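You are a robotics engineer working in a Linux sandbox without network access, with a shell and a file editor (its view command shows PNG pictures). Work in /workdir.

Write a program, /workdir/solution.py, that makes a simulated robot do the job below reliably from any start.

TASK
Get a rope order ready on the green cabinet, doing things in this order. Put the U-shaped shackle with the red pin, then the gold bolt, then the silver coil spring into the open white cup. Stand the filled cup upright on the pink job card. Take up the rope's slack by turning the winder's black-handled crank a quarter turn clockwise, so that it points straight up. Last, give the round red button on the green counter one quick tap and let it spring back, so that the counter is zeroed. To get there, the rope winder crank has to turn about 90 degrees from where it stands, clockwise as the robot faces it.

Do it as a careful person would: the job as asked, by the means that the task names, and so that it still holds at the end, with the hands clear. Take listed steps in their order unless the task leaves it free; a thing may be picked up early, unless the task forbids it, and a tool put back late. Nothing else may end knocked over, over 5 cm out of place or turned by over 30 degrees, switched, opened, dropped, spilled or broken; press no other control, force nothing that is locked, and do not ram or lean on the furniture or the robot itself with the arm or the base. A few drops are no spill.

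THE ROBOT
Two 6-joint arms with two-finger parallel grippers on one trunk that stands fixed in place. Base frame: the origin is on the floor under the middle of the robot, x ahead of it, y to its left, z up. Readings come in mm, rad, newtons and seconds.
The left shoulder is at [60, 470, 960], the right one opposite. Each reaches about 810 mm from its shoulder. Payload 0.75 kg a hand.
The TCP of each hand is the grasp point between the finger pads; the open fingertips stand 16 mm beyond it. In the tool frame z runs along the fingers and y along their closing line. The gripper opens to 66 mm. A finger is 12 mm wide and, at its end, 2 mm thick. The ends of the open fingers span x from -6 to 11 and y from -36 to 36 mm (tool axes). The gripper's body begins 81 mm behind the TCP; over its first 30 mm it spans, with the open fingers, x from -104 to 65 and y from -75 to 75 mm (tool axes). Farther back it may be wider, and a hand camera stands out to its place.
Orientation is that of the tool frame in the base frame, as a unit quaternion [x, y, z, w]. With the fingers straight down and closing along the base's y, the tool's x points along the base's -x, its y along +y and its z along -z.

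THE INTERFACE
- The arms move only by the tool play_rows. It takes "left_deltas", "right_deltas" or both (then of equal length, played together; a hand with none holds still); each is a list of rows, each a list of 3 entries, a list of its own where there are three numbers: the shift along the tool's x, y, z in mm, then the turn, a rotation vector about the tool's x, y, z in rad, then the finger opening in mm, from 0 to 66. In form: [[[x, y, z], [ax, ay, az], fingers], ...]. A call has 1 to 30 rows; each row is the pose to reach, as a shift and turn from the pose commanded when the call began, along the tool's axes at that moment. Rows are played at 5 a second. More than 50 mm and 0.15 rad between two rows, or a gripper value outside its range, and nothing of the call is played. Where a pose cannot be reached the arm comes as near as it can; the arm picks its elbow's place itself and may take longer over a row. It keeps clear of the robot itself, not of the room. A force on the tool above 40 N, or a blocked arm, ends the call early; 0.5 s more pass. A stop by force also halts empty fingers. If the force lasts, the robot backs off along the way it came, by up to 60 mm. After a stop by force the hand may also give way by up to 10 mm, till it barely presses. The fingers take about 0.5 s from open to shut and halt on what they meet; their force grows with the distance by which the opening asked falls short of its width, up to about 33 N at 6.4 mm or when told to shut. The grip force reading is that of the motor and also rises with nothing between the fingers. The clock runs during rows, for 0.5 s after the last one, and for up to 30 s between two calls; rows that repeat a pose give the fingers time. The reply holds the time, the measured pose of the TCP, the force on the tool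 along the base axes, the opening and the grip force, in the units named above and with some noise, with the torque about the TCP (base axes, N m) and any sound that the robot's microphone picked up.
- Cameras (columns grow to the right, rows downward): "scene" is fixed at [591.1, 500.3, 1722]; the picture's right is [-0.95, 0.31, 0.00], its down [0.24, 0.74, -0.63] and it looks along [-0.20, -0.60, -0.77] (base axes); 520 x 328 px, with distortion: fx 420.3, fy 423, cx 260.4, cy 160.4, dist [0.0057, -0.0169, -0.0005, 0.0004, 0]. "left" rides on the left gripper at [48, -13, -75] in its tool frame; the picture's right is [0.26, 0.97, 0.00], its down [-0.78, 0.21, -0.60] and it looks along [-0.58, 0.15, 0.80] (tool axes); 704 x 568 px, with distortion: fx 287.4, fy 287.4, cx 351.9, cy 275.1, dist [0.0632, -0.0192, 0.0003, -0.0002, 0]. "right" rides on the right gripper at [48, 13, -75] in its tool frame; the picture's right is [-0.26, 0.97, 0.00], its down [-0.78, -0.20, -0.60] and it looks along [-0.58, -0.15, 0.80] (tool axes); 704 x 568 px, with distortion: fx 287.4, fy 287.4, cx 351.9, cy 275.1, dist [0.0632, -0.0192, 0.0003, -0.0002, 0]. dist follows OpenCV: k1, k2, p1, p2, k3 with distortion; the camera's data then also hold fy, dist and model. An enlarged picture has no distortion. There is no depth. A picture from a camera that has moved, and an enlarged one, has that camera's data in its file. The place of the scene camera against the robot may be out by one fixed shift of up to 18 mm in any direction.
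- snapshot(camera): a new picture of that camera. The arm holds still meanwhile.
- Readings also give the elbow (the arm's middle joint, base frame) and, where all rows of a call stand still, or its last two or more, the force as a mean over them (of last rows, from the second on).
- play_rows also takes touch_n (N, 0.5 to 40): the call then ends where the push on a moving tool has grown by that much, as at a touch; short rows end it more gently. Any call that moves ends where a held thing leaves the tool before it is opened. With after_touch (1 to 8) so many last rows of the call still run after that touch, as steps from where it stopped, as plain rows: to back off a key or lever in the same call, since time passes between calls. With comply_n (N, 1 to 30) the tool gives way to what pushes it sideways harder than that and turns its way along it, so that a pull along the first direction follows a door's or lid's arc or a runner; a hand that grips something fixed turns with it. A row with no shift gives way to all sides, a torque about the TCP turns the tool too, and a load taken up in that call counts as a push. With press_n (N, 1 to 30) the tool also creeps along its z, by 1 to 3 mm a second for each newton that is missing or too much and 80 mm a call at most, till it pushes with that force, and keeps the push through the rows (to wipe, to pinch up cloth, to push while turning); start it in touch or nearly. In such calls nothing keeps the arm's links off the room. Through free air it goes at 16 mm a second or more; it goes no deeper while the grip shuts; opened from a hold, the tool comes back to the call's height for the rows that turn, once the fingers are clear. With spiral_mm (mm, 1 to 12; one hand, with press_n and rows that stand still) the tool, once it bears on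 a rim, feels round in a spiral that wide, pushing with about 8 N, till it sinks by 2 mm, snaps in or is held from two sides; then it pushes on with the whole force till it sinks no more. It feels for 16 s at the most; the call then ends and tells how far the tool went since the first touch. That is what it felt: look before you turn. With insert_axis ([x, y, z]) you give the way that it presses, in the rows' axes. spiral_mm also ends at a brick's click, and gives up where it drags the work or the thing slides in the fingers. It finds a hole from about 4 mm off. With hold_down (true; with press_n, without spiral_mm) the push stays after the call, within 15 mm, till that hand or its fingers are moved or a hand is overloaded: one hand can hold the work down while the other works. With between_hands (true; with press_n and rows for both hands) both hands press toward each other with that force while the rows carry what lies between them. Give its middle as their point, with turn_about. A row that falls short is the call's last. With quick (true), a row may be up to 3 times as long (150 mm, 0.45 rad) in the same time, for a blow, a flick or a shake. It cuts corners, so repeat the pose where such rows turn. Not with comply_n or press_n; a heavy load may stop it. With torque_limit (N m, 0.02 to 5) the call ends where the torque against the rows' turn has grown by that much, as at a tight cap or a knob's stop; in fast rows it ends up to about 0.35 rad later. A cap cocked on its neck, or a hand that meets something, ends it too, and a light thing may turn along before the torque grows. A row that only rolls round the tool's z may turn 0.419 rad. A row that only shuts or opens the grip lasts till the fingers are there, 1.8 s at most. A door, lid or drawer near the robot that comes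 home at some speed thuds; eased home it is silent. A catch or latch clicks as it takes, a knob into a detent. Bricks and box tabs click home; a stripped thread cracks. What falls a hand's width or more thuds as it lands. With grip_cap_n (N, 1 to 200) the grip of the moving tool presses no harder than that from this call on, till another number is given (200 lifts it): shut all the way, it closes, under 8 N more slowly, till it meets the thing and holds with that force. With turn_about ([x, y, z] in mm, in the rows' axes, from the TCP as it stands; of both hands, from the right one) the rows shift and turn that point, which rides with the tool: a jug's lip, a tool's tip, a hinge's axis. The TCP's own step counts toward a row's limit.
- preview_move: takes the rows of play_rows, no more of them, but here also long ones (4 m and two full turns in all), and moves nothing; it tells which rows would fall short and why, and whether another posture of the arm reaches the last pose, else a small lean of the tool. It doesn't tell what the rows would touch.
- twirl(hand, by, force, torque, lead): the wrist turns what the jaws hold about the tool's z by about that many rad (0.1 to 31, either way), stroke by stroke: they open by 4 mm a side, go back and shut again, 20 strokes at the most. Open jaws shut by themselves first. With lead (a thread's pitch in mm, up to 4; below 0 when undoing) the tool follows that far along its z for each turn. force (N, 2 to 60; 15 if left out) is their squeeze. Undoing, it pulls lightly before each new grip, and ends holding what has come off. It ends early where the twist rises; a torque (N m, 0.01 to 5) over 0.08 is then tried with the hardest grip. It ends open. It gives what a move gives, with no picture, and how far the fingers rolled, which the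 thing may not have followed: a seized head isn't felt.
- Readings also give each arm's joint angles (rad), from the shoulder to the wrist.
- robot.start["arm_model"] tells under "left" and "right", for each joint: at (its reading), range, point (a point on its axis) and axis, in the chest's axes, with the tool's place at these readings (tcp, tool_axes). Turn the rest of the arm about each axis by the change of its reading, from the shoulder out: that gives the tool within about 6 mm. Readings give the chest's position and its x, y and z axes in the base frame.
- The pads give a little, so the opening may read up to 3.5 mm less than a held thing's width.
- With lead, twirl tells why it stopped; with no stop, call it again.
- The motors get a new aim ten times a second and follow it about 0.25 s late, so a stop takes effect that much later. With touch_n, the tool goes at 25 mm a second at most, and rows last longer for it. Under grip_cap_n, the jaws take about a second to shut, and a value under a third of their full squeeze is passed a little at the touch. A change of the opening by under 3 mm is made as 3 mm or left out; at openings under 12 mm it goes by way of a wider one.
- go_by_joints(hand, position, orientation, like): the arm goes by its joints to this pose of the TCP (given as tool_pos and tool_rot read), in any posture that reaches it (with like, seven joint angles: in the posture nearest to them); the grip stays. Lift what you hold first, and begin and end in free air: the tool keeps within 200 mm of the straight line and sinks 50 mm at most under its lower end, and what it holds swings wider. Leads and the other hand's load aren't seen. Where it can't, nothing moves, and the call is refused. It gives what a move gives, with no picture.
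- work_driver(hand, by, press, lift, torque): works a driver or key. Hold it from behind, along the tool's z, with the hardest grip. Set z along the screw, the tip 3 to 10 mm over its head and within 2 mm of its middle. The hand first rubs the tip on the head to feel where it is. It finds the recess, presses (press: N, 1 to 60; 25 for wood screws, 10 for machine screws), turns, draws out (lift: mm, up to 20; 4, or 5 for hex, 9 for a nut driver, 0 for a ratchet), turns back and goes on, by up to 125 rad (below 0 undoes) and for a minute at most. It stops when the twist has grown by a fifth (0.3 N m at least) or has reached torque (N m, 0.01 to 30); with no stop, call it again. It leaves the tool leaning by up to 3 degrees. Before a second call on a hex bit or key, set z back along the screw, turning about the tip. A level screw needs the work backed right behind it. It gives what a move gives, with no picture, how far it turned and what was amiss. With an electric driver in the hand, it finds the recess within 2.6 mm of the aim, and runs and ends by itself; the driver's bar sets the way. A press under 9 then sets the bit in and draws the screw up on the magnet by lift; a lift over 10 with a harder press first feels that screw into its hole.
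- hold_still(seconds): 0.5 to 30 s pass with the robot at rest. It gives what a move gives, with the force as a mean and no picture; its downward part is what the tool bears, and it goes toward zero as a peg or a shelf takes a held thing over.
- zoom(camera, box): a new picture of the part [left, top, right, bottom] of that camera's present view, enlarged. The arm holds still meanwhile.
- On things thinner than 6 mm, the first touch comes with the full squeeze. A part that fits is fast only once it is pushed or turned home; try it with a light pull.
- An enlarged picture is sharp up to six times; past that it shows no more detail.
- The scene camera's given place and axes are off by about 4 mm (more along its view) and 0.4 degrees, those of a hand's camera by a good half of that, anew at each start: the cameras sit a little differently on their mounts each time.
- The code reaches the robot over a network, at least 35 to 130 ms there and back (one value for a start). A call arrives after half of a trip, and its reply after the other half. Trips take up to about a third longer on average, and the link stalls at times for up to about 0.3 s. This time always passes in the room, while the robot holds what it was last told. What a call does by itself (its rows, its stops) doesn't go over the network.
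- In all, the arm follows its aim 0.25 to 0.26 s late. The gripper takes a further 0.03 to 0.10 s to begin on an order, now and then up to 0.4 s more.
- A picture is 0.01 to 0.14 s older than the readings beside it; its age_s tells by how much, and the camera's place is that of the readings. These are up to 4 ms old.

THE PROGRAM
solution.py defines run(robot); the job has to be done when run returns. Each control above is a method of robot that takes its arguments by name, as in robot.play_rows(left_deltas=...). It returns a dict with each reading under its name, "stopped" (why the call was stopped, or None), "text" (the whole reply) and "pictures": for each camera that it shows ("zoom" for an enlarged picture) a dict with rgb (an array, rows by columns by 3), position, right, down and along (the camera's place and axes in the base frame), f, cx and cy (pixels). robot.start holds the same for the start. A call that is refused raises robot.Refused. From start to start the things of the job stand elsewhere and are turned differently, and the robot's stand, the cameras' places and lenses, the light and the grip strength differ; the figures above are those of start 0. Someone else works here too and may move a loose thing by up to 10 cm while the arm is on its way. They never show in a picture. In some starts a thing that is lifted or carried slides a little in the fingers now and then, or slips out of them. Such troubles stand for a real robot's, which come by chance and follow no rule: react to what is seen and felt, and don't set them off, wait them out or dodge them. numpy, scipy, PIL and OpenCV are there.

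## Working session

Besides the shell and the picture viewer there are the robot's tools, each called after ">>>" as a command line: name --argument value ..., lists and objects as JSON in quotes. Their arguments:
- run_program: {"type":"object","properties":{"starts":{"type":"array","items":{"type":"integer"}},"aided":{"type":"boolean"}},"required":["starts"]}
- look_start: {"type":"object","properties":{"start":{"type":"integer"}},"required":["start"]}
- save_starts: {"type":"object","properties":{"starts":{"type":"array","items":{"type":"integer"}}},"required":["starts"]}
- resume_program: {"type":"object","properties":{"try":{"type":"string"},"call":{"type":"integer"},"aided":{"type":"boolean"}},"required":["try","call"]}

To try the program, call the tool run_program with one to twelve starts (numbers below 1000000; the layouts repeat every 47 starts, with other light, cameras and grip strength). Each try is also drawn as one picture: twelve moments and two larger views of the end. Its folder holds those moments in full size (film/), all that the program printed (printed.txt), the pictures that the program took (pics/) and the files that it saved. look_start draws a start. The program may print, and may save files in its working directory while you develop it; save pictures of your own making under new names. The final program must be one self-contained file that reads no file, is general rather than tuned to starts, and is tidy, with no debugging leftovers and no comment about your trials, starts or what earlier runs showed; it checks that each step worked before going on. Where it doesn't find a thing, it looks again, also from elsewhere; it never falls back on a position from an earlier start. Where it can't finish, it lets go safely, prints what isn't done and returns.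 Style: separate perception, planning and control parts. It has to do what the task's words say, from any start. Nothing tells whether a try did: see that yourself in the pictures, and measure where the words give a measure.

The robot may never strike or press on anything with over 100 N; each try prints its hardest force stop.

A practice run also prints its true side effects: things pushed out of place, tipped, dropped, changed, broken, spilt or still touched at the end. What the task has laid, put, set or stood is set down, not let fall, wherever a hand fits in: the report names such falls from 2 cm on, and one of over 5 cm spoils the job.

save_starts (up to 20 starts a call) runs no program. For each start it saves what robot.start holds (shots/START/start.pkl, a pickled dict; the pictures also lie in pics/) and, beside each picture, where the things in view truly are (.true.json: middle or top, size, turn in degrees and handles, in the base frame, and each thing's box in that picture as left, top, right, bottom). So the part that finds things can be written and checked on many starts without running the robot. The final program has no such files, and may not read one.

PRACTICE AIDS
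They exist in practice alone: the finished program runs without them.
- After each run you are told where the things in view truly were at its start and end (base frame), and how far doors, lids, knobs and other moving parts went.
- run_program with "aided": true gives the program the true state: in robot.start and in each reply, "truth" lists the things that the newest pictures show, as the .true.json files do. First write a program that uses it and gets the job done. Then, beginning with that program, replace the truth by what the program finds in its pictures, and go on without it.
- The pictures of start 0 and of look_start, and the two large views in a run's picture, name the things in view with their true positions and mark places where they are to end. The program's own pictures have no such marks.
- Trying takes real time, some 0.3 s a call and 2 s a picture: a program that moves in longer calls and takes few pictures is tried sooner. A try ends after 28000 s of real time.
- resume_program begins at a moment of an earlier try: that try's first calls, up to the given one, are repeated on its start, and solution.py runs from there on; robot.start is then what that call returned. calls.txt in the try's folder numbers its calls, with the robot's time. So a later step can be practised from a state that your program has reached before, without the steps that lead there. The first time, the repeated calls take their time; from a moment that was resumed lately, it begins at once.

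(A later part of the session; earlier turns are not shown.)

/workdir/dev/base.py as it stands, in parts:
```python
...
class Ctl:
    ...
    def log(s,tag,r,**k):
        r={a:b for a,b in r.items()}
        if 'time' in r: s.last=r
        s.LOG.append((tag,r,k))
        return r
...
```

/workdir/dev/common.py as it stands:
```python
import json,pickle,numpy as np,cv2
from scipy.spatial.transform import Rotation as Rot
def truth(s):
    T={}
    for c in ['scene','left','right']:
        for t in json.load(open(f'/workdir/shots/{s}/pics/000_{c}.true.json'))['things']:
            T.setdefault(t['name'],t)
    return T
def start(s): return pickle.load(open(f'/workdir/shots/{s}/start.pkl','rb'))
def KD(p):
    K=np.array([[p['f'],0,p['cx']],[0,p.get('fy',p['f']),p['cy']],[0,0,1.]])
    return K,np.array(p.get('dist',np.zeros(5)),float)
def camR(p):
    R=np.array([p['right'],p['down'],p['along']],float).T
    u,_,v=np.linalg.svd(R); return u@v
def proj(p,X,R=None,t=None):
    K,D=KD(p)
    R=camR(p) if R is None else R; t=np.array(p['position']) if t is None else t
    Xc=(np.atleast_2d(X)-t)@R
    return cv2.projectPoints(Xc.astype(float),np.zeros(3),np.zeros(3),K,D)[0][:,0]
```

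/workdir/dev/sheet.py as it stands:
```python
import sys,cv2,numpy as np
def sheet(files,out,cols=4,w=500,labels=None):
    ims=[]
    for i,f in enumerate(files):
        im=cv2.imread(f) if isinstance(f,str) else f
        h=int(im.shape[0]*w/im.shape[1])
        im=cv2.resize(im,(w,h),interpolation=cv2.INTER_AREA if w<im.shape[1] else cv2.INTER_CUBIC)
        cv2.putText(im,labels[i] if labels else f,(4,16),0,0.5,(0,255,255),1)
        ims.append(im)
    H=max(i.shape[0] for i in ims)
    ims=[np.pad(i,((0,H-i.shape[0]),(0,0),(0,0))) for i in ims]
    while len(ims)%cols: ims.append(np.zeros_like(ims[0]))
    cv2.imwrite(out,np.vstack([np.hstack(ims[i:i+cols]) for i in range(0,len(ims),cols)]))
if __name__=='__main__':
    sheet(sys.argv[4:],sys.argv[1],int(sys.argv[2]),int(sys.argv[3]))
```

View /workdir/view/a.png

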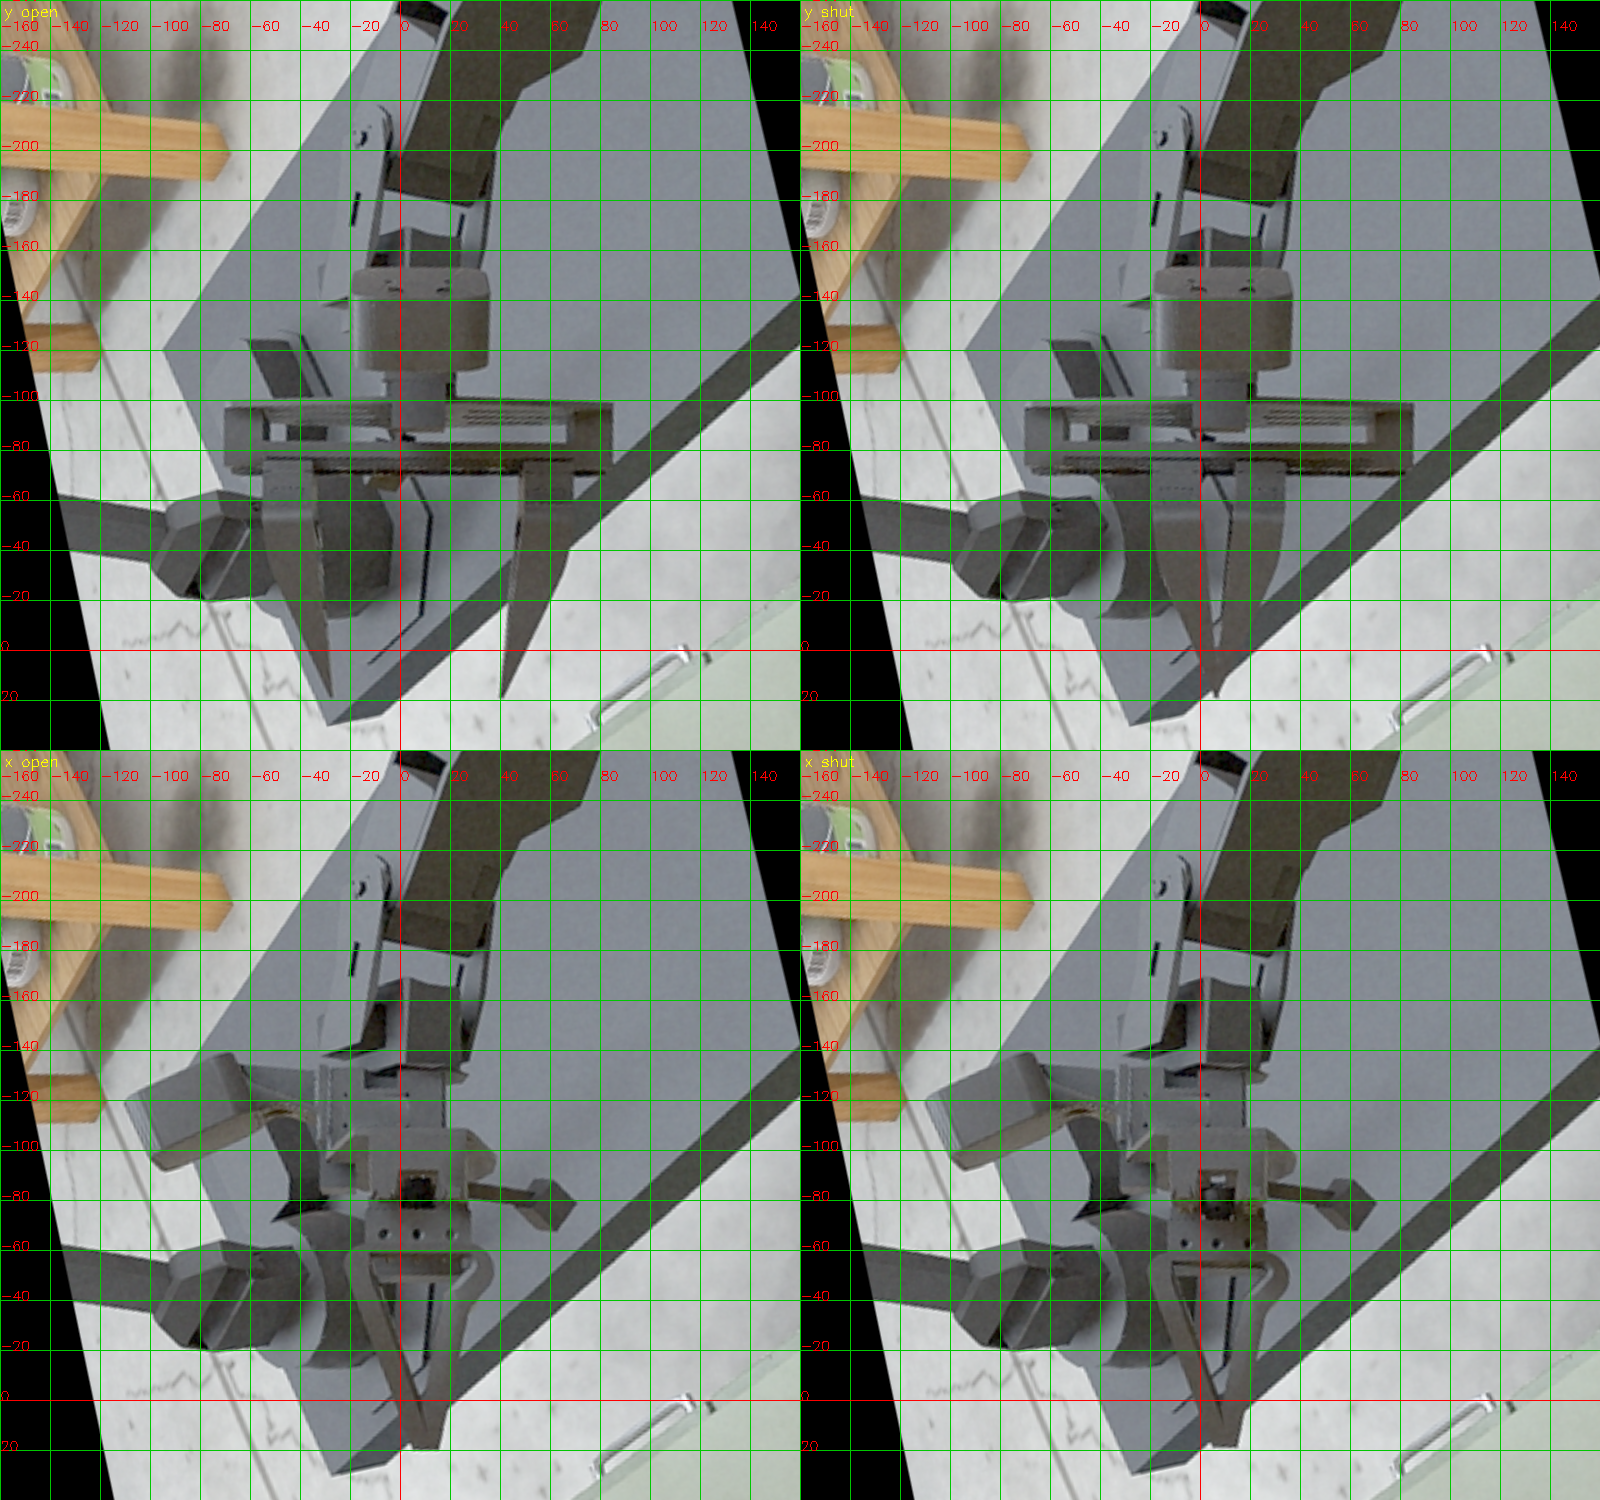

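```bash
cd /workdir; cat > dev/fing.py <<'E'
from common import *
from sheet import sheet
import glob
d='/workdir/runs/006_start0'
L=pickle.load(open(d+'/log.pkl','rb'))
Z=[(r,k) for t,r,k in L if t=='snap']; F=sorted(glob.glob(d+'/pics/*right.png'))[1:]
# sections of a finger: z, x from, x to, inner y, outer y (from the pad face)
SEC=np.array([[16,-2,10,0,2],[-20,-15,17,3,17],[-40,-21,21,5,25],[-48,-23,29,6,27],[-58,-24,29,6,27],[-66,-20,22,6,27],[-78,-20,22,6,27]],float)
def mask(p,pos,R,g):
    m=np.zeros((568,704),np.uint8); Rc=camR(p)
    for s in (1,-1):
        for a,b in zip(SEC[:-1],SEC[1:]):
            P=np.array([[x,s*(g/2+y),c[0]] for c in (a,b) for x in c[1:3] for y in c[3:5]])
            X=(P@R.T+pos-p['position'])@Rc
            X[:,2]=np.maximum(X[:,2],2)
            uv=X[:,:2]/X[:,2:]; r2=np.minimum((uv**2).sum(1,keepdims=True),1.8); uv=uv*(1+0.0632*r2-0.0192*r2**2)*p['f']+[p['cx'],p['cy']]
            cv2.fillConvexPoly(m,cv2.convexHull(uv.astype(np.int32)),255)
    return m
out=[]
for (r,k),f in zip(Z,F):
    im=cv2.imread(f); im=(255*(im/255.)**0.6).astype(np.uint8); p=r['pictures']['right']
    pos=np.array(k['last']['right_tool_pos']);R=Rot.from_quat(k['last']['right_tool_rot']).as_matrix()
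    m=mask(p,pos,R,k['last']['right_grip_width'])
    print(k['last']['right_grip_width'],(p['position']-pos)@R, (R.T@camR(p)).round(3).T.tolist())
    cv2.drawContours(im,cv2.findContours(m,cv2.RETR_LIST,cv2.CHAIN_APPROX_SIMPLE)[0],-1,(0,255,0),1)
    out.append(im)
sheet(out,'/workdir/view/a.png',3,660,['']*6)
E
cd dev; python3 fing.py
```

```text
66.1 [ 48.0886884   12.81372574 -75.64592838] [[-0.256, 0.967, 0.001], [-0.777, -0.204, -0.596], [-0.576, -0.154, 0.803]]
50.0 [ 48.09994813  12.52387306 -75.69093468] [[-0.255, 0.967, 0.001], [-0.776, -0.204, -0.597], [-0.577, -0.154, 0.802]]
35.0 [ 47.85011144  12.33262002 -75.59082827] [[-0.257, 0.966, 0.001], [-0.776, -0.206, -0.597], [-0.576, -0.154, 0.802]]
19.9 [ 47.98529848  12.49905024 -75.84770842] [[-0.255, 0.967, -0.0], [-0.776, -0.205, -0.596], [-0.576, -0.152, 0.803]]
10.1 [ 48.12402502  12.73860707 -75.67804243] [[-0.255, 0.967, 0.001], [-0.776, -0.204, -0.597], [-0.577, -0.154, 0.803]]
0.0 [ 48.14478623  12.51697585 -75.60201634] [[-0.256, 0.967, 0.0], [-0.776, -0.206, -0.596], [-0.576, -0.153, 0.803]]
```

View /workdir/view/a.png

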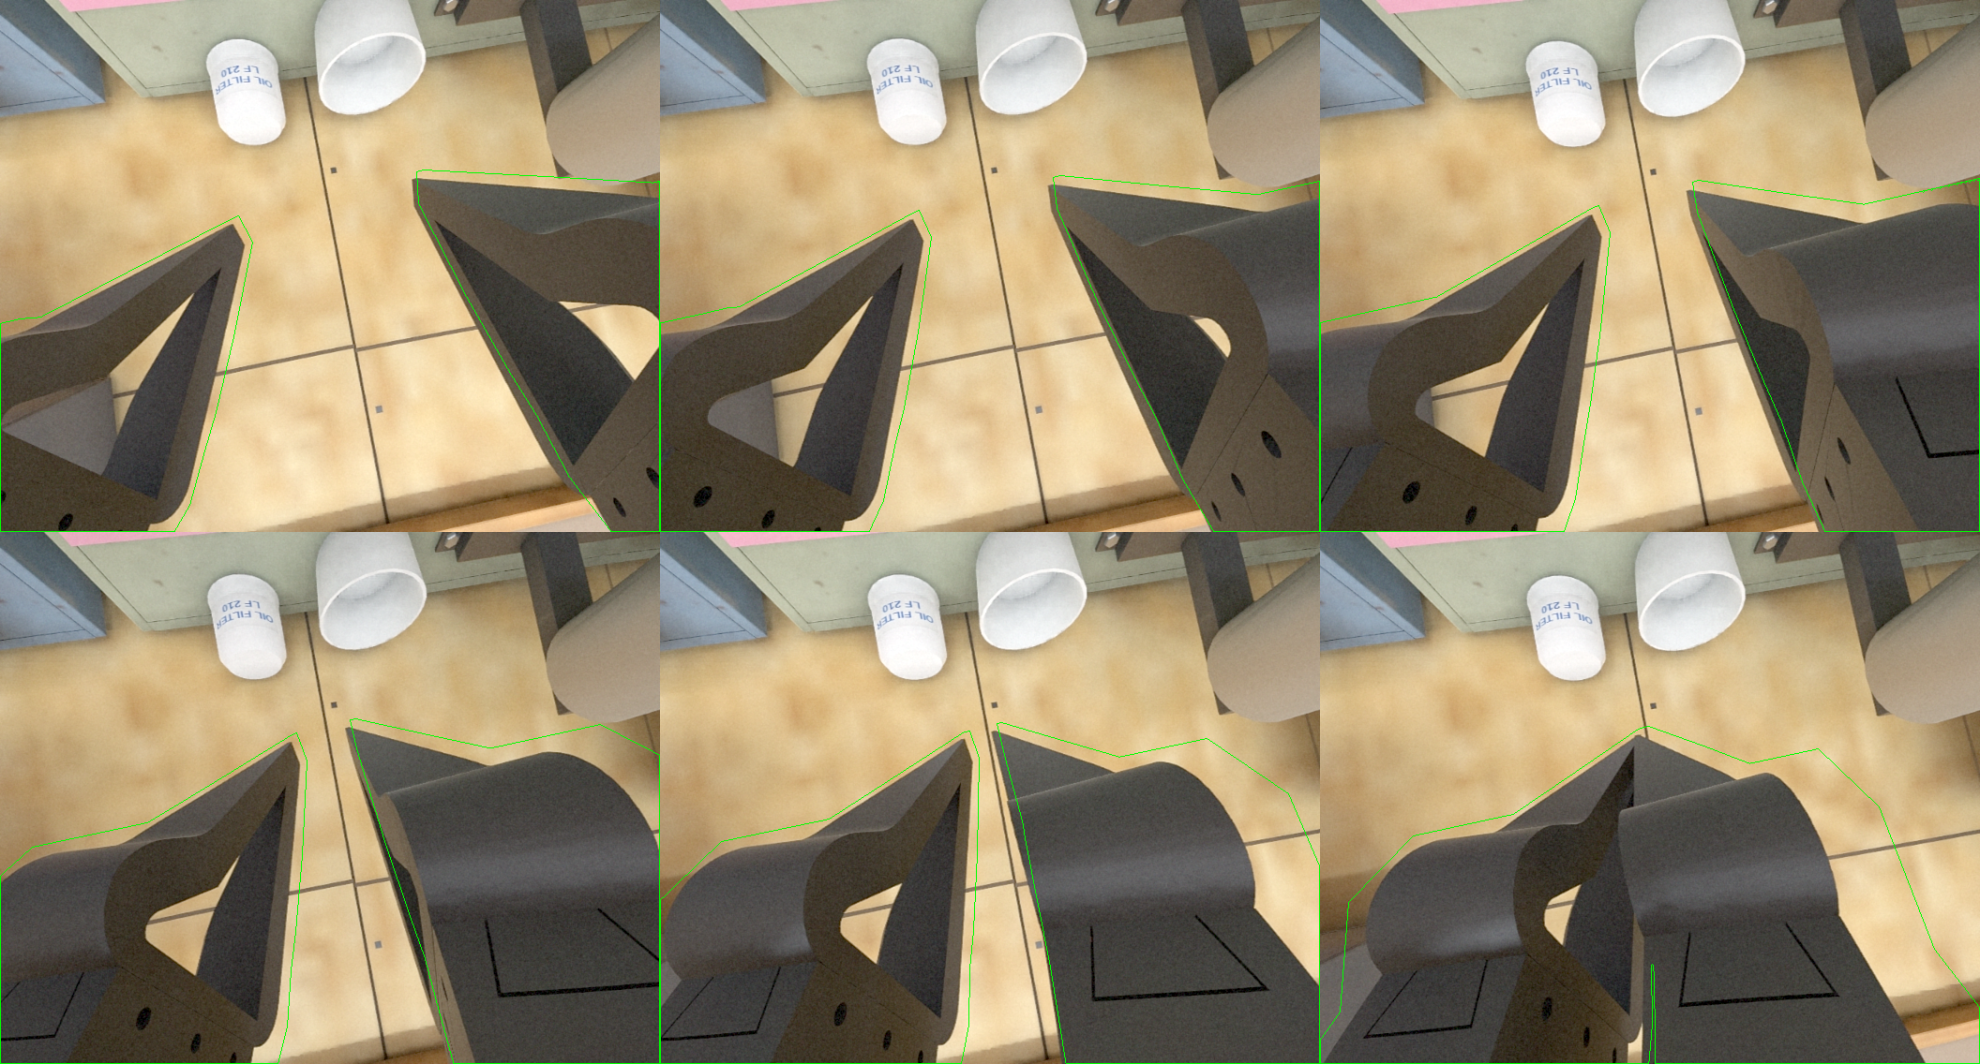

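```bash
cd /workdir; cat > dev/manh.py <<'E'
from common import *
from sheet import sheet
import glob,os
SEC=np.array([[16,-2,10,0,2],[-20,-15,17,3,17],[-40,-21,20,5,24],[-48,-23,28,6,25],[-58,-24,28,6,25],[-66,-20,20,6,25],[-78,-20,20,6,25]],float)
def fmask(p,pos,R,g):
    m=np.zeros((568,704),np.uint8); Rc=camR(p)
    for s in (1,-1):
        for a,b in zip(SEC[:-1],SEC[1:]):
            P=np.array([[x,s*(g/2+y),c[0]] for c in (a,b) for x in c[1:3] for y in c[3:5]])
            X=(P@R.T+pos-p['position'])@Rc
            X[:,2]=np.maximum(X[:,2],2)
            uv=X[:,:2]/X[:,2:]*p['f']+[p['cx'],p['cy']]
            cv2.fillConvexPoly(m,cv2.convexHull(uv.astype(np.int32)),255)
    return cv2.dilate(m,np.ones((29,29),np.uint8))
def load(d):
    L=pickle.load(open(d+'/log.pkl','rb'))
    F=sorted(f for f in glob.glob(d+'/pics/*.png') if not os.path.basename(f).startswith('000'))
    Z=[(r,k) for t,r,k in L if t in('snap',)]
    out=[]
    for (r,k),f in zip(Z,F):
        h=k['h']; l=k['last']
        out.append(dict(f=f,h=h,p=r['pictures'][h],pos=np.array(l[h+'_tool_pos']),R=Rot.from_quat(l[h+'_tool_rot']).as_matrix(),g=l[h+'_grip_width'],q=np.array(l[h+'_joint angles'])[[0,1,3,4,5,6]],truth=r['truth'],last=l))
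    return out
LSD=cv2.createLineSegmentDetector(cv2.LSD_REFINE_STD,0.8,0.6,1.0)
def undist(v):
    K,D=KD(v['p']); return cv2.undistort(cv2.imread(v['f']),K,D)
def segments(im,m):
    S=[]
    lab=cv2.cvtColor(im,cv2.COLOR_BGR2LAB)
    pink=cv2.dilate(((lab[...,1]>148)&(lab[...,2]<135)&(lab[...,0]>110)).astype(np.uint8),np.ones((9,9),np.uint8))
    bad=(m>0)|(pink>0); bad[:6]=bad[-6:]=True; bad[:,:6]=bad[:,-6:]=True
    s=LSD.detect(lab[...,0])[0][:,0]
    for a in s:
        p,q=a[:2],a[2:]; n=np.linalg.norm(q-p)
        if n<18: continue
        t=np.linspace(0,1,int(n)); P=np.clip((p+t[:,None]*(q-p)).round().astype(int),0,[703,567])
        ok=~bad[P[:,1],P[:,0]]
        if ok.sum()<18 or ok.mean()<0.5: continue
        S.append(a)
    return np.array(S,float)
def manh(S,p,R0,prior=np.radians(4)):
    f=p['f'];A=np.c_[(S[:,:2]-[p['cx'],p['cy']])/f,np.ones(len(S))];B=np.c_[(S[:,2:]-[p['cx'],p['cy']])/f,np.ones(len(S))]
    L=np.linalg.norm(S[:,:2]-S[:,2:],axis=1)
    A/=np.linalg.norm(A,axis=1)[:,None];B/=np.linalg.norm(B,axis=1)[:,None]
    N=np.cross(A,B); N/=np.linalg.norm(N,axis=1)[:,None]
    M=(A+B)/np.linalg.norm(A+B,axis=1)[:,None]
    N=N@R0.T; M=M@R0.T
    sig=np.hypot(0.5/L,0.002)
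    lever=np.sqrt(np.maximum(1-M**2,0.03))
    g=np.radians(np.arange(-9,9.1,1.0)); W=np.array(np.meshgrid(g,g,g)).reshape(3,-1).T
    # residual of n against axis k after turning by w: (n + w x n)_k
    sc=np.zeros(len(W))
    for n,lv,s,l in zip(N,lever,sig,L):
        r=np.abs(n+np.cross(W,n))/lv
        sc+=np.sqrt(l)*np.exp(-0.5*(r.min(1)/np.hypot(s,0.012))**2)
    sc-=2*(W**2).sum(1)/prior**2
    E=Rot.from_rotvec(W[sc.argmax()])
    for soft in (0.012,0.008,0.004,0.002,0,0,0):
        n=E.apply(N); r=n/lever; k=np.abs(r).argmin(1); i=np.arange(len(n)); e=r[i,k]
        Jm=np.cross(n,np.eye(3)[k])/lever[i,k][:,None]
        s=np.hypot(sig,soft); w=1/s**2/(1+(e/(2*s))**2)**2
        H=Jm.T@(w[:,None]*Jm)+np.eye(3)/prior**2
        E=Rot.from_rotvec(-np.linalg.solve(H,Jm.T@(w*e)+E.as_rotvec()/prior**2))*E
    return E,H,np.where(np.abs(e)<3*sig,k,-1)
if __name__=='__main__':
    import sys
    np.set_printoptions(precision=2,suppress=True,linewidth=150)
    V=load(sys.argv[1]); out=[]
    for v in V:
        im=undist(v); S=segments(im,fmask(v['p'],v['pos'],v['R'],v['g']))
        E,H,k=manh(S,v['p'],camR(v['p']))
        w=E.as_rotvec()
        print(os.path.basename(v['f']),'base',np.degrees(w),'tool',np.degrees(v['R'].T@w),'sd',np.degrees(np.sqrt(np.diag(np.linalg.inv(H)))),(k>=0).sum(),len(k),v['q'])
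        for s,kk in zip(S,k): cv2.line(im,tuple(s[:2].astype(int)),tuple(s[2:].astype(int)),[(0,0,255),(0,255,0),(255,0,0),(0,255,255)][kk],2)
        out.append(im)
    sheet(out[:16]+out[-4:],'/workdir/view/a.png',5,400,[os.path.basename(v['f']) for v in V[:16]+V[-4:]])
E
cd dev; python3 manh.py ../runs/005_start0
```

```text
004_right.png base [ 0.35 -0.61  2.65] tool [ 0.38 -0.82 -2.59] sd [0.12 0.1  0.1 ] 99 167 [ 0.6   0.31  1.25  0.07  1.27 -1.42]
006_right.png base [-0.   -0.64  2.64] tool [-0.68  0.14 -2.63] sd [0.1  0.14 0.11] 43 95 [0.43 0.2  1.36 0.14 1.24 0.51]
009_right.png base [0.96 0.21 3.11] tool [-0.84  0.29 -3.14] sd [0.15 0.18 0.08] 58 101 [0.44 0.16 1.29 0.01 1.72 0.54]
011_right.png base [-0.78 -1.08  1.76] tool [ 0.16 -0.42 -2.16] sd [0.12 0.13 0.1 ] 86 161 [ 0.51 -0.1   2.07  0.11  0.53 -0.7 ]
013_right.png base [-0.14 -0.9   2.24] tool [-0.22 -0.7  -2.3 ] sd [0.13 0.13 0.07] 52 110 [ 0.23 -0.1   1.97  0.2   0.89 -0.67]
016_right.png base [0.62 0.05 2.73] tool [-0.51  0.86 -2.62] sd [0.14 0.11 0.1 ] 61 104 [ 0.3   0.03  1.72 -0.01  1.25  1.2 ]
019_right.png base [ 0.08 -0.64  2.64] tool [-0.72  0.17 -2.62] sd [0.13 0.28 0.14] 27 65 [0.54 0.48 0.94 0.16 1.35 0.45]
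021_right.png base [ 0.35 -0.23  2.87] tool [-0.44 -0.61 -2.8 ] sd [0.13 0.13 0.09] 59 116 [ 0.49  0.17  1.4   0.01  1.41 -0.47]
024_right.png base [-0.07 -0.17  2.82] tool [-0.14  0.64 -2.75] sd [0.19 0.14 0.09] 70 98 [0.68 0.17 1.33 0.01 1.35 1.44]
026_right.png base [-0.01 -0.33  2.58] tool [-0.68  0.1  -2.51] sd [0.11 0.18 0.1 ] 33 73 [0.55 0.1  1.49 0.08 1.22 0.25]
028_right.png base [0.6  0.11 3.13] tool [-0.51  0.02 -3.15] sd [0.16 0.28 0.11] 28 92 [0.62 0.79 0.54 0.01 1.85 0.5 ]
031_right.png base [ 0.36 -0.35  2.92] tool [-0.92 -0.24 -2.8 ] sd [0.14 0.17 0.09] 51 97 [0.29 0.07 1.42 0.03 1.43 0.14]
033_right.png base [-0.25 -0.83  2.2 ] tool [-0.32  0.51 -2.29] sd [0.15 0.12 0.08] 72 105 [0.66 0.02 1.81 0.11 0.78 1.49]
036_right.png base [ 0.56 -0.14  3.09] tool [-0.55 -0.32 -3.07] sd [0.13 0.15 0.08] 52 92 [ 0.38  0.15  1.29  0.02  1.66 -0.06]
038_right.png base [1.23 0.41 2.89] tool [ 0.05  1.05 -2.99] sd [0.15 0.1  0.08] 83 135 [0.34 0.14 1.38 0.   1.71 1.64]
041_right.png base [-0.27 -0.08  2.68] tool [-0.66 -0.31 -2.6 ] sd [0.1  0.15 0.1 ] 45 66 [ 0.28  0.16  1.39 -0.07  1.23 -0.18]
043_right.png base [0.57 0.1  3.05] tool [-0.57  0.3  -3.03] sd [0.3  0.15 0.08] 71 112 [ 0.49  0.1   1.42 -0.    1.6   0.79]
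045_right.png base [0.99 0.19 2.81] tool [-0.42  0.95 -2.8 ] sd [0.21 0.14 0.13] 64 103 [0.31 0.38 1.2  0.01 1.55 1.25]
048_right.png base [0.88 0.22 3.1 ] tool [-0.08 -0.76 -3.14] sd [0.16 0.18 0.09] 62 118 [ 0.65  0.35  1.07 -0.    1.77 -0.96]
050_right.png base [-0.79 -1.04  2.  ] tool [-0.47  0.06 -2.34] sd [0.13 0.12 0.08] 65 121 [ 0.31 -0.35  2.1   0.25  0.76  0.77]
053_right.png base [ 0.87 -0.43  3.01] tool [-0.82 -0.71 -2.97] sd [0.2  0.08 0.07] 72 130 [0.6  0.2  1.2  0.04 1.64 0.02]
055_right.png base [ 0.05 -0.59  2.46] tool [-0.66  0.07 -2.44] sd [0.11 0.21 0.11] 32 81 [0.47 0.09 1.68 0.2  1.02 0.18]
057_right.png base [ 0.59 -0.48  2.09] tool [-0.71  1.06 -1.82] sd [0.09 0.08 0.11] 45 97 [0.31 0.02 1.65 0.23 1.05 1.09]
060_right.png base [-0.94 -0.7   2.11] tool [-0.28  0.17 -2.4 ] sd [0.08 0.15 0.12] 59 99 [ 0.82 -0.21  1.85 -0.14  0.87  0.8 ]
062_right.png base [-0.86 -0.3   2.29] tool [-0.77  0.1  -2.34] sd [0.18 0.12 0.16] 33 56 [ 0.49  0.12  1.78 -0.4   0.63  1.  ]
064_right.png base [1.18 0.22 3.  ] tool [-0.92  0.29 -3.09] sd [0.14 0.13 0.1 ] 47 97 [ 0.39  0.47  0.99 -0.    1.76  0.57]
068_left.png base [-0.1  -0.79 -0.55] tool [-0.15 -0.79  0.52] sd [0.08 0.12 0.06] 109 185 [ 0.94 -0.38  2.2  -0.85  0.51  0.45]
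071_left.png base [-0.22 -1.36  0.05] tool [-1.22 -0.64  0.01] sd [0.07 0.1  0.07] 94 125 [ 0.95  0.5   1.03 -0.03  1.52 -0.3 ]
073_left.png base [ 0.26 -1.   -0.  ] tool [-0.35 -0.97  0.08] sd [0.08 0.12 0.07] 97 156 [ 1.07  0.25  1.36 -0.26  1.4   1.  ]
075_left.png base [ 0.07 -1.4  -0.47] tool [ 0.29 -1.37  0.46] sd [0.1  0.15 0.1 ] 59 106 [ 1.08  0.23  1.43 -0.48  1.24  1.26]
078_left.png base [ 0.11 -1.16 -0.25] tool [ 0.26 -1.06  0.46] sd [0.08 0.17 0.08] 90 152 [ 1.1   0.12  1.53 -0.35  1.15  1.39]
080_left.png base [ 0.18 -1.06 -0.03] tool [-0.16 -1.06  0.13] sd [0.08 0.07 0.06] 124 158 [ 0.88  0.21  1.5  -0.03  1.31  0.89]
083_left.png base [-0.14 -1.16 -0.13] tool [-0.9  -0.5   0.57] sd [0.07 0.1  0.07] 131 200 [ 0.81 -0.31  2.11 -0.    0.67 -0.55]
085_left.png base [-0.03 -1.01 -0.38] tool [ 0.34 -0.97  0.32] sd [0.09 0.16 0.11] 55 106 [ 1.2   0.36  1.31 -0.63  1.23  1.42]
088_left.png base [-0.33 -1.1  -0.53] tool [-0.5  -1.05  0.51] sd [0.07 0.07 0.06] 126 218 [ 1.16 -0.1   1.88 -0.78  0.76  0.41]
090_left.png base [ 0.05 -1.09 -0.02] tool [-0.42 -1.    0.19] sd [0.08 0.13 0.06] 132 191 [ 0.98  0.24  1.45 -0.07  1.25  0.62]
092_left.png base [-0.15 -1.02 -0.35] tool [-0.2  -0.79  0.72] sd [0.08 0.09 0.07] 110 197 [ 0.94 -0.14  2.05 -0.48  0.26  0.34]
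095_left.png base [ 0.18 -1.15 -0.1 ] tool [-0.03 -0.96  0.65] sd [0.09 0.12 0.11] 55 115 [ 0.95 -0.19  1.99 -0.44  0.6   1.1 ]
097_left.png base [-0.23 -0.8  -0.14] tool [-0.56 -0.56  0.28] sd [0.08 0.11 0.07] 95 145 [ 1.05  0.19  1.5  -0.26  0.95 -0.05]
099_left.png base [-0.15 -0.82 -0.68] tool [-0.14 -0.88  0.61] sd [0.06 0.12 0.07] 121 217 [ 0.95 -0.28  2.23 -1.06  0.39  0.58]
```

View /workdir/view/a.png

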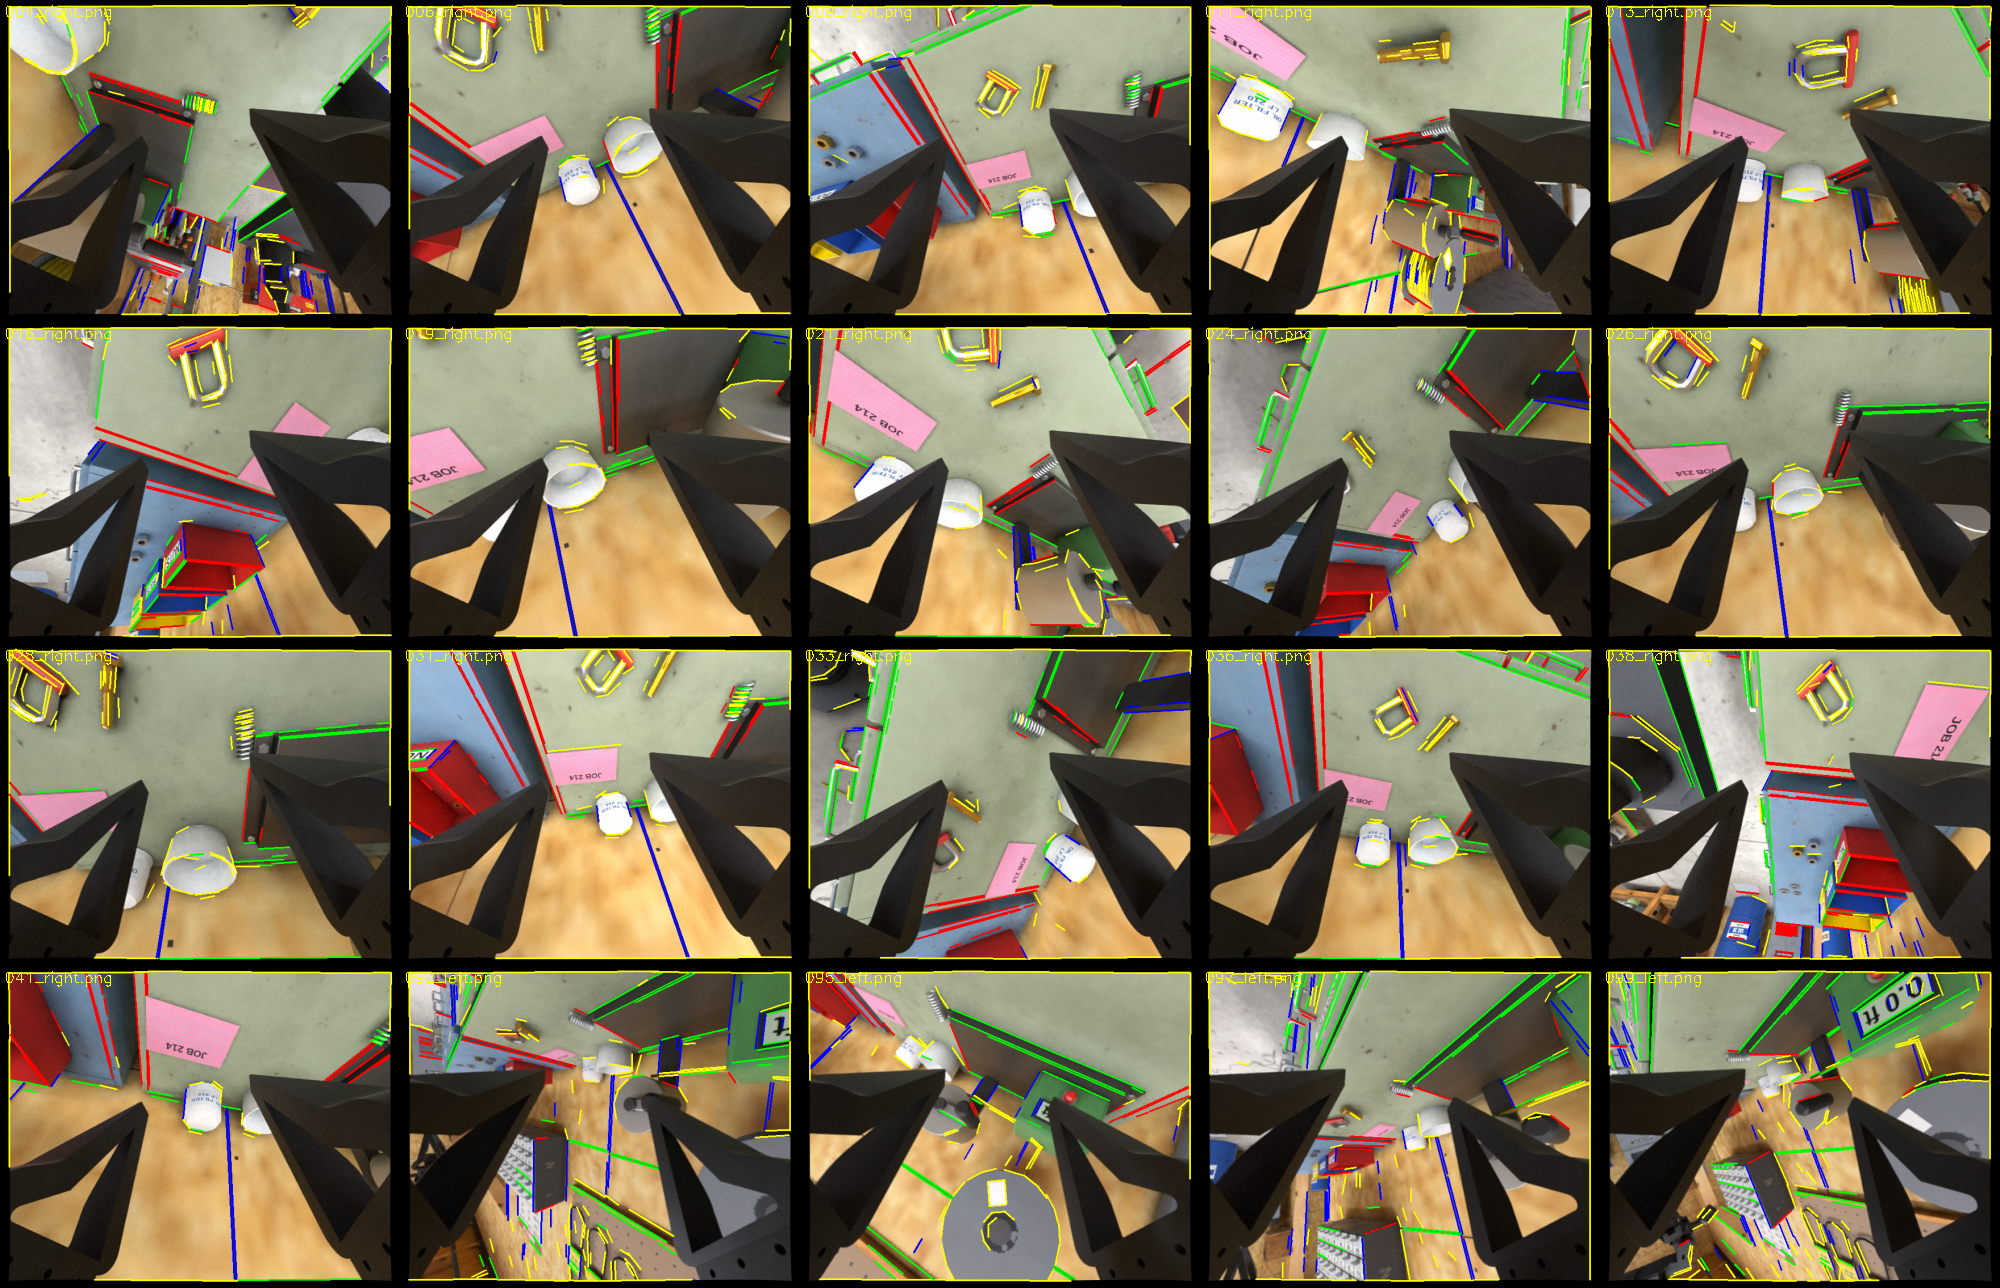

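```bash
cd /workdir/dev; sed -i 's/bad\[:6\]=bad\[-6:\]=True; bad\[:,:6\]=bad\[:,-6:\]=True/bad[:14]=bad[-14:]=True; bad[:,:20]=bad[:,-20:]=True/' manh.py; cat > ba.py <<'E'
from manh import *
from kin import *
from scipy.optimize import least_squares
from scipy.sparse import lil_matrix
import sys
np.set_printoptions(precision=2,suppress=True,linewidth=170)
d=sys.argv[1]; s=int(d.split('start')[1]); V=load(d); T=truth(s)
sift=cv2.SIFT_create(3000,3,0.012)
for v in V:
    im=undist(v); m=fmask(v['p'],v['pos'],v['R'],v['g']); S=segments(im,m)
    E,H,k=manh(S,v['p'],camR(v['p'])); v['E']=E; v['H']=H; v['Rc']=E.as_matrix()@camR(v['p']); v['c']=v['pos']+E.apply(v['p']['position']-v['pos'])
    g=cv2.createCLAHE(2.5,(6,6)).apply(cv2.cvtColor(cv2.GaussianBlur(im,(0,0),0.7),cv2.COLOR_BGR2GRAY))
    mm=255-m; mm[:14]=mm[-14:]=0; mm[:,:20]=mm[:,-20:]=0
    kp,ds=sift.detectAndCompute(g,mm); p=v['p']
    v['uv']=np.array([k.pt for k in kp])-0.25; v['ds']=np.sqrt(ds/ds.sum(1,keepdims=True)); v['sz']=np.array([k.size for k in kp])
    r=np.c_[(v['uv']-[p['cx'],p['cy']])/p['f'],np.ones(len(kp))]; v['ray']=(r/np.linalg.norm(r,axis=1)[:,None])@v['Rc'].T
    # card corners
    lab=cv2.cvtColor(im,cv2.COLOR_BGR2LAB); pk=((lab[...,1]>143)&(lab[...,2]<136)&(lab[...,0]>110)).astype(np.uint8)
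    cs=cv2.findContours(pk,cv2.RETR_EXTERNAL,cv2.CHAIN_APPROX_NONE)[0]; v['card']=None
    if cs:
        c=max(cs,key=cv2.contourArea)[:,0]
        if cv2.contourArea(c)>800 and (mm[c[:,1],c[:,0]]>0).all():
            v['card']=c
obs=[];bf=cv2.BFMatcher()
par={}
def find(a):
    while par.setdefault(a,a)!=a: a=par[a]
    return a
for i,a in enumerate(V):
    for j,b in enumerate(V[:i]):
        if a['Rc'][:,2]@b['Rc'][:,2]<0.5: continue
        M=[(m.queryIdx,m.trainIdx) for m,n in bf.knnMatch(a['ds'],b['ds'],k=2) if m.distance<0.72*n.distance]
        if len(M)<6: continue
        M=np.array(M); n=np.cross(a['ray'][M[:,0]],b['ray'][M[:,1]]); t0=b['c']-a['c']
        ts=t0+np.random.randn(400,3)*8; ts/=np.linalg.norm(ts,axis=1)[:,None]
        e=np.abs(n@ts.T); best=(e<0.005).sum(0).argmax(); ok=e[:,best]<0.006
        if ok.sum()<5: continue
        for x,y in M[ok]: par[find((i,x))]=find((j,y))
tr={}
for a in list(par): tr.setdefault(find(a),[]).append(a)
X=[];O=[]
for t in tr.values():
    if len(t)<3 or len({i for i,_ in t})<len(t): continue
    A=np.zeros((3,3));b=np.zeros(3)
    for i,k in t:
        P=np.eye(3)-np.outer(V[i]['ray'][k],V[i]['ray'][k]);A+=P;b+=P@V[i]['c']
    if np.linalg.eigvalsh(A)[0]<0.01: continue
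    x=np.linalg.solve(A,b)
    if min((x-V[i]['c'])@V[i]['ray'][k]/np.linalg.norm(x-V[i]['c']) for i,k in t)<np.cos(0.07): continue
    for i,k in t: O.append((i,len(X),*V[i]['uv'][k],V[i]['sz'][k]))
    X.append(x)
X=np.array(X);O=np.array(O);I=O[:,0].astype(int);Pj=O[:,1].astype(int);n=len(V)
print('points',len(X),'obs',len(O),'per view',np.bincount(I,minlength=n))
R0=np.array([v['Rc'] for v in V]);C0=np.array([v['c'] for v in V]);F=np.array([[v['p']['f'],v['p']['cx'],v['p']['cy']] for v in V]);Lh=np.array([np.linalg.cholesky(v['H']).T for v in V])
cv=[i for i,v in enumerate(V) if v['card'] is not None]
cc=np.array(T['index card']['centre']); yaw=np.radians(T['index card']['yaw']); ax=np.array([[np.cos(yaw),np.sin(yaw)],[-np.sin(yaw),np.cos(yaw)]])
def cardres(i,R,c):
    p=V[i]['p'];uv=V[i]['card'][::3]; r=np.c_[(uv-[p['cx'],p['cy']])/p['f'],np.ones(len(uv))]@R.T
    P=c+r*((881.5-c[2])/r[:,2:]); l=(P[:,:2]-cc[:2])@ax.T; e=np.abs(l)-[63.5,38]; side=e.argmax(1)*2+(l[np.arange(len(l)),e.argmax(1)]>0)
    m=np.array([np.median(e.max(1)[side==k]) if (side==k).any() else 0 for k in range(4)]); return np.array([m[1]-m[0],m[3]-m[2]])/2
def f(x):
    w=x[:3*n].reshape(n,3);C=C0+x[3*n:6*n].reshape(n,3);P=X+x[6*n:].reshape(-1,3)
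    R=Rot.from_rotvec(w/300).as_matrix()@R0
    Y=np.einsum('nij,ni->nj',R[I],P[Pj]-C[I]); e=(Y[:,:2]/Y[:,2:]*F[I,:1]+F[I,1:]-O[:,2:4])/(0.4+0.06*O[:,4:5])
    return np.r_[e.ravel(),np.einsum('nij,nj->ni',Lh,w/300).ravel()/1.3,x[3*n:6*n]/15]
S=lil_matrix((2*len(O)+6*n,6*n+3*len(X)))
for k in range(len(O)):
    for c0 in (3*I[k],3*n+3*I[k],6*n+3*Pj[k]): S[2*k:2*k+2,c0:c0+3]=1
for i in range(2*n): S[2*len(O)+3*i:2*len(O)+3*i+3,3*i:3*i+3]=1
x=np.zeros(6*n+3*len(X))
for fs,loss in((3,'soft_l1'),(1.5,'cauchy')): x=least_squares(f,x,jac_sparsity=S,loss=loss,f_scale=fs,max_nfev=60,x_scale='jac').x
print('median px',np.median(np.abs(f(x)[:2*len(O)])))
w=x[:3*n].reshape(n,3);C=C0+x[3*n:6*n].reshape(n,3);P=X+x[6*n:].reshape(-1,3);R=Rot.from_rotvec(w/300).as_matrix()@R0
tab=P[(np.abs(P[:,2]-880)<14)&(P[:,1]<0+T['rope winder crank']['pivot'][1])]; hh,ee=np.histogram(tab[:,2],28,(866,894)); print('table z hist',hh)
for i in cv: print('card',i,cardres(i,R[i],C[i])@ax)
for i,v in enumerate(V):
    v['Rt']=R[i];v['ct']=C[i];v['nobs']=(I==i).sum()
    E=R[i]@camR(v['p']).T; tcp=C[i]+E@(v['pos']-v['p']['position'])
    print(v['h'],v['nobs'],'dman',np.degrees(w[i]/300),'tcp err',tcp-v['pos'],'pos',v['pos'])
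    for k in('ds','ray','uv','sz'): v.pop(k)
pickle.dump((V,P),open(f'/workdir/dev/ba_{s}.pkl','wb'))
E
time python3 ba.py ../runs/005_start0
```

```text
points 557 obs 2681 per view [  8  82 133  35  40  43  44  90  71  79  20 108  74 114  32  77 139  42  20  89 118  77 121  54  64 139  76  33  41  50  59  39  64  33  90  22  74  43  62  82]
median px 0.3287672145416734
table z hist [ 1  1  0  1  2  5  4  4  3  5  5  9 18 19 34 38 22 13  6 11  7  8 10  7  7  2  6 10]
card 2 [ 0.36 -2.45]
card 7 [ 0.06 -2.41]
card 8 [ 0.14 -2.09]
card 12 [-0.16 -2.15]
card 15 [ 0.25 -2.54]
card 16 [ 0.14 -2.42]
card 19 [-0.14 -2.25]
card 22 [ 0.25 -2.38]
card 27 [ 0.07 -1.33]
card 37 [-0.07 -1.76]
right 8 dman [-0.03 -0.01  0.04] tcp err [ -7.73 -16.21  18.97] pos [ 473.6 -171.9 1037.9]
right 82 dman [0.04 0.01 0.02] tcp err [0.05 1.51 1.26] pos [ 488.9 -242.6 1062.5]
right 133 dman [-0.04 -0.2  -0.07] tcp err [-1.16  1.37 -0.97] pos [ 420.  -299.5 1083.4]
right 35 dman [ 0.08 -0.01 -0.16] tcp err [-2.27 -1.08 -1.62] pos [ 426.8 -249.9  989.9]
right 40 dman [ 0.02  0.08 -0.04] tcp err [-1.62 -0.91 -0.55] pos [ 435.8 -349.3  994.3]
right 43 dman [-0.04  0.09 -0.01] tcp err [ 1.56 -0.46 -0.01] pos [ 434.1 -354.7 1008.7]
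right 44 dman [0.1  0.18 0.36] tcp err [0.79 1.17 1.61] pos [ 525.6 -155.8 1058.9]
right 90 dman [ 0.07 -0.11 -0.08] tcp err [-2.79  0.16 -1.15] pos [ 448.8 -259.4 1048.5]
right 71 dman [ 0.13 -0.05  0.05] tcp err [0.51 2.07 0.51] pos [ 421.5 -176.4 1074.4]
right 79 dman [0.02 0.14 0.11] tcp err [-0.6   1.5   0.99] pos [ 440.4 -219.4 1058.1]
right 20 dman [ 0.12  0.2  -0.07] tcp err [-0.02  1.73 -1.12] pos [ 497.8 -153.8 1000.8]
right 108 dman [-0.23  0.13 -0.08] tcp err [-0.31  0.95  0.07] pos [ 463.  -343.  1083.6]
right 74 dman [0.01 0.06 0.11] tcp err [0.94 0.09 1.59] pos [ 410.2 -177.6 1009.8]
right 114 dman [-0.05  0.11 -0.13] tcp err [-1.89  1.62  0.17] pos [ 438.6 -313.2 1083.8]
right 32 dman [ 0.22 -0.04  0.03] tcp err [ 1.87 -1.22  0.42] pos [ 419.9 -342.8 1067.2]
right 77 dman [-0.06  0.13 -0.03] tcp err [-0.43 -0.11 -0.18] pos [ 522.4 -349.2 1069.2]
right 139 dman [ 0.19  0.   -0.04] tcp err [-0.91  1.15 -0.95] pos [ 408.2 -284.4 1067.4]
right 42 dman [ 0.15 -0.18  0.17] tcp err [ 2.4  -1.1  -0.94] pos [ 505.8 -327.2 1013.7]
right 20 dman [-0.05  0.02 -0.01] tcp err [-4.32 -1.26 -0.03] pos [ 416.3 -202.2 1065. ]
right 89 dman [ 0.05  0.07 -0.05] tcp err [ 0.32 -0.06  1.91] pos [ 397.5 -325.8 1048.7]
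right 118 dman [0.02 0.15 0.03] tcp err [-2.49  1.65  0.1 ] pos [ 414.1 -218.4 1096.6]
right 77 dman [-0.08 -0.19 -0.02] tcp err [-0.9   1.38  0.36] pos [ 443.9 -233.5 1011. ]
right 121 dman [-0.59 -0.31  0.28] tcp err [ 2.5  -0.26  1.94] pos [ 472.4 -297.4 1050.2]
right 54 dman [ 0.05 -0.01  0.11] tcp err [-1.38  1.81  0.04] pos [ 356.9 -181.6 1084.1]
right 64 dman [-0.07 -0.37  0.07] tcp err [ 0.03 -0.88 -2.16] pos [ 519.  -276.4  996.3]
right 139 dman [0.11 0.05 0.03] tcp err [ 0.77  0.15 -0.65] pos [ 496.7 -293.2 1032.3]
left 76 dman [ 0.02 -0.1  -0.  ] tcp err [-2.43 -2.97  3.07] pos [ 348.2  200.4 1082. ]
left 33 dman [-0.06 -0.08 -0.06] tcp err [ 0.62 -2.25 -2.01] pos [ 365.    55.3 1007. ]
left 41 dman [ 0.12 -0.26  0.03] tcp err [ 0.36 -1.5  -0.85] pos [ 323.6   91.8 1031.3]
left 50 dman [-0.12  0.16  0.02] tcp err [-0.15  0.72  0.18] pos [ 359.1   91.8 1040.9]
left 59 dman [-0.16  0.18 -0.03] tcp err [0.37 0.9  0.57] pos [ 323.3   84.9 1049.7]
left 39 dman [ 0.   -0.03 -0.02] tcp err [ 1.02  0.34 -0.63] pos [ 346.6  133.3 1001.3]
left 64 dman [ 0.02  0.06 -0.04] tcp err [ 0.67 -2.37  1.92] pos [ 321.9  192.4 1038.6]
left 33 dman [-0.01 -0.3  -0.01] tcp err [-1.41 -0.74 -0.81] pos [ 347.5   33.7 1031.2]
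left 90 dman [ 0.1   0.18 -0.01] tcp err [-1.29 -3.    2.03] pos [ 324.9  102.1 1076. ]
left 22 dman [0.07 0.2  0.01] tcp err [ 1.59 -1.13  0.82] pos [ 332.6   89.  1008.5]
left 74 dman [-0.03  0.11 -0.  ] tcp err [-1.56 -2.11  2.62] pos [ 353.6  105.7 1057.9]
left 43 dman [-0.1   0.13 -0.2 ] tcp err [-0.48 -0.2   1.75] pos [ 348.7  146.9 1059.4]
left 62 dman [-0.04 -0.13 -0.12] tcp err [ 0.04 -1.89  1.59] pos [ 347.8   46.9 1035.8]
left 82 dman [0.04 0.02 0.03] tcp err [-1.87 -3.55  2.37] pos [ 354.3  174.1 1049.7]
real	0m25.867s
user	0m41.964s
sys	0m0.848s
```

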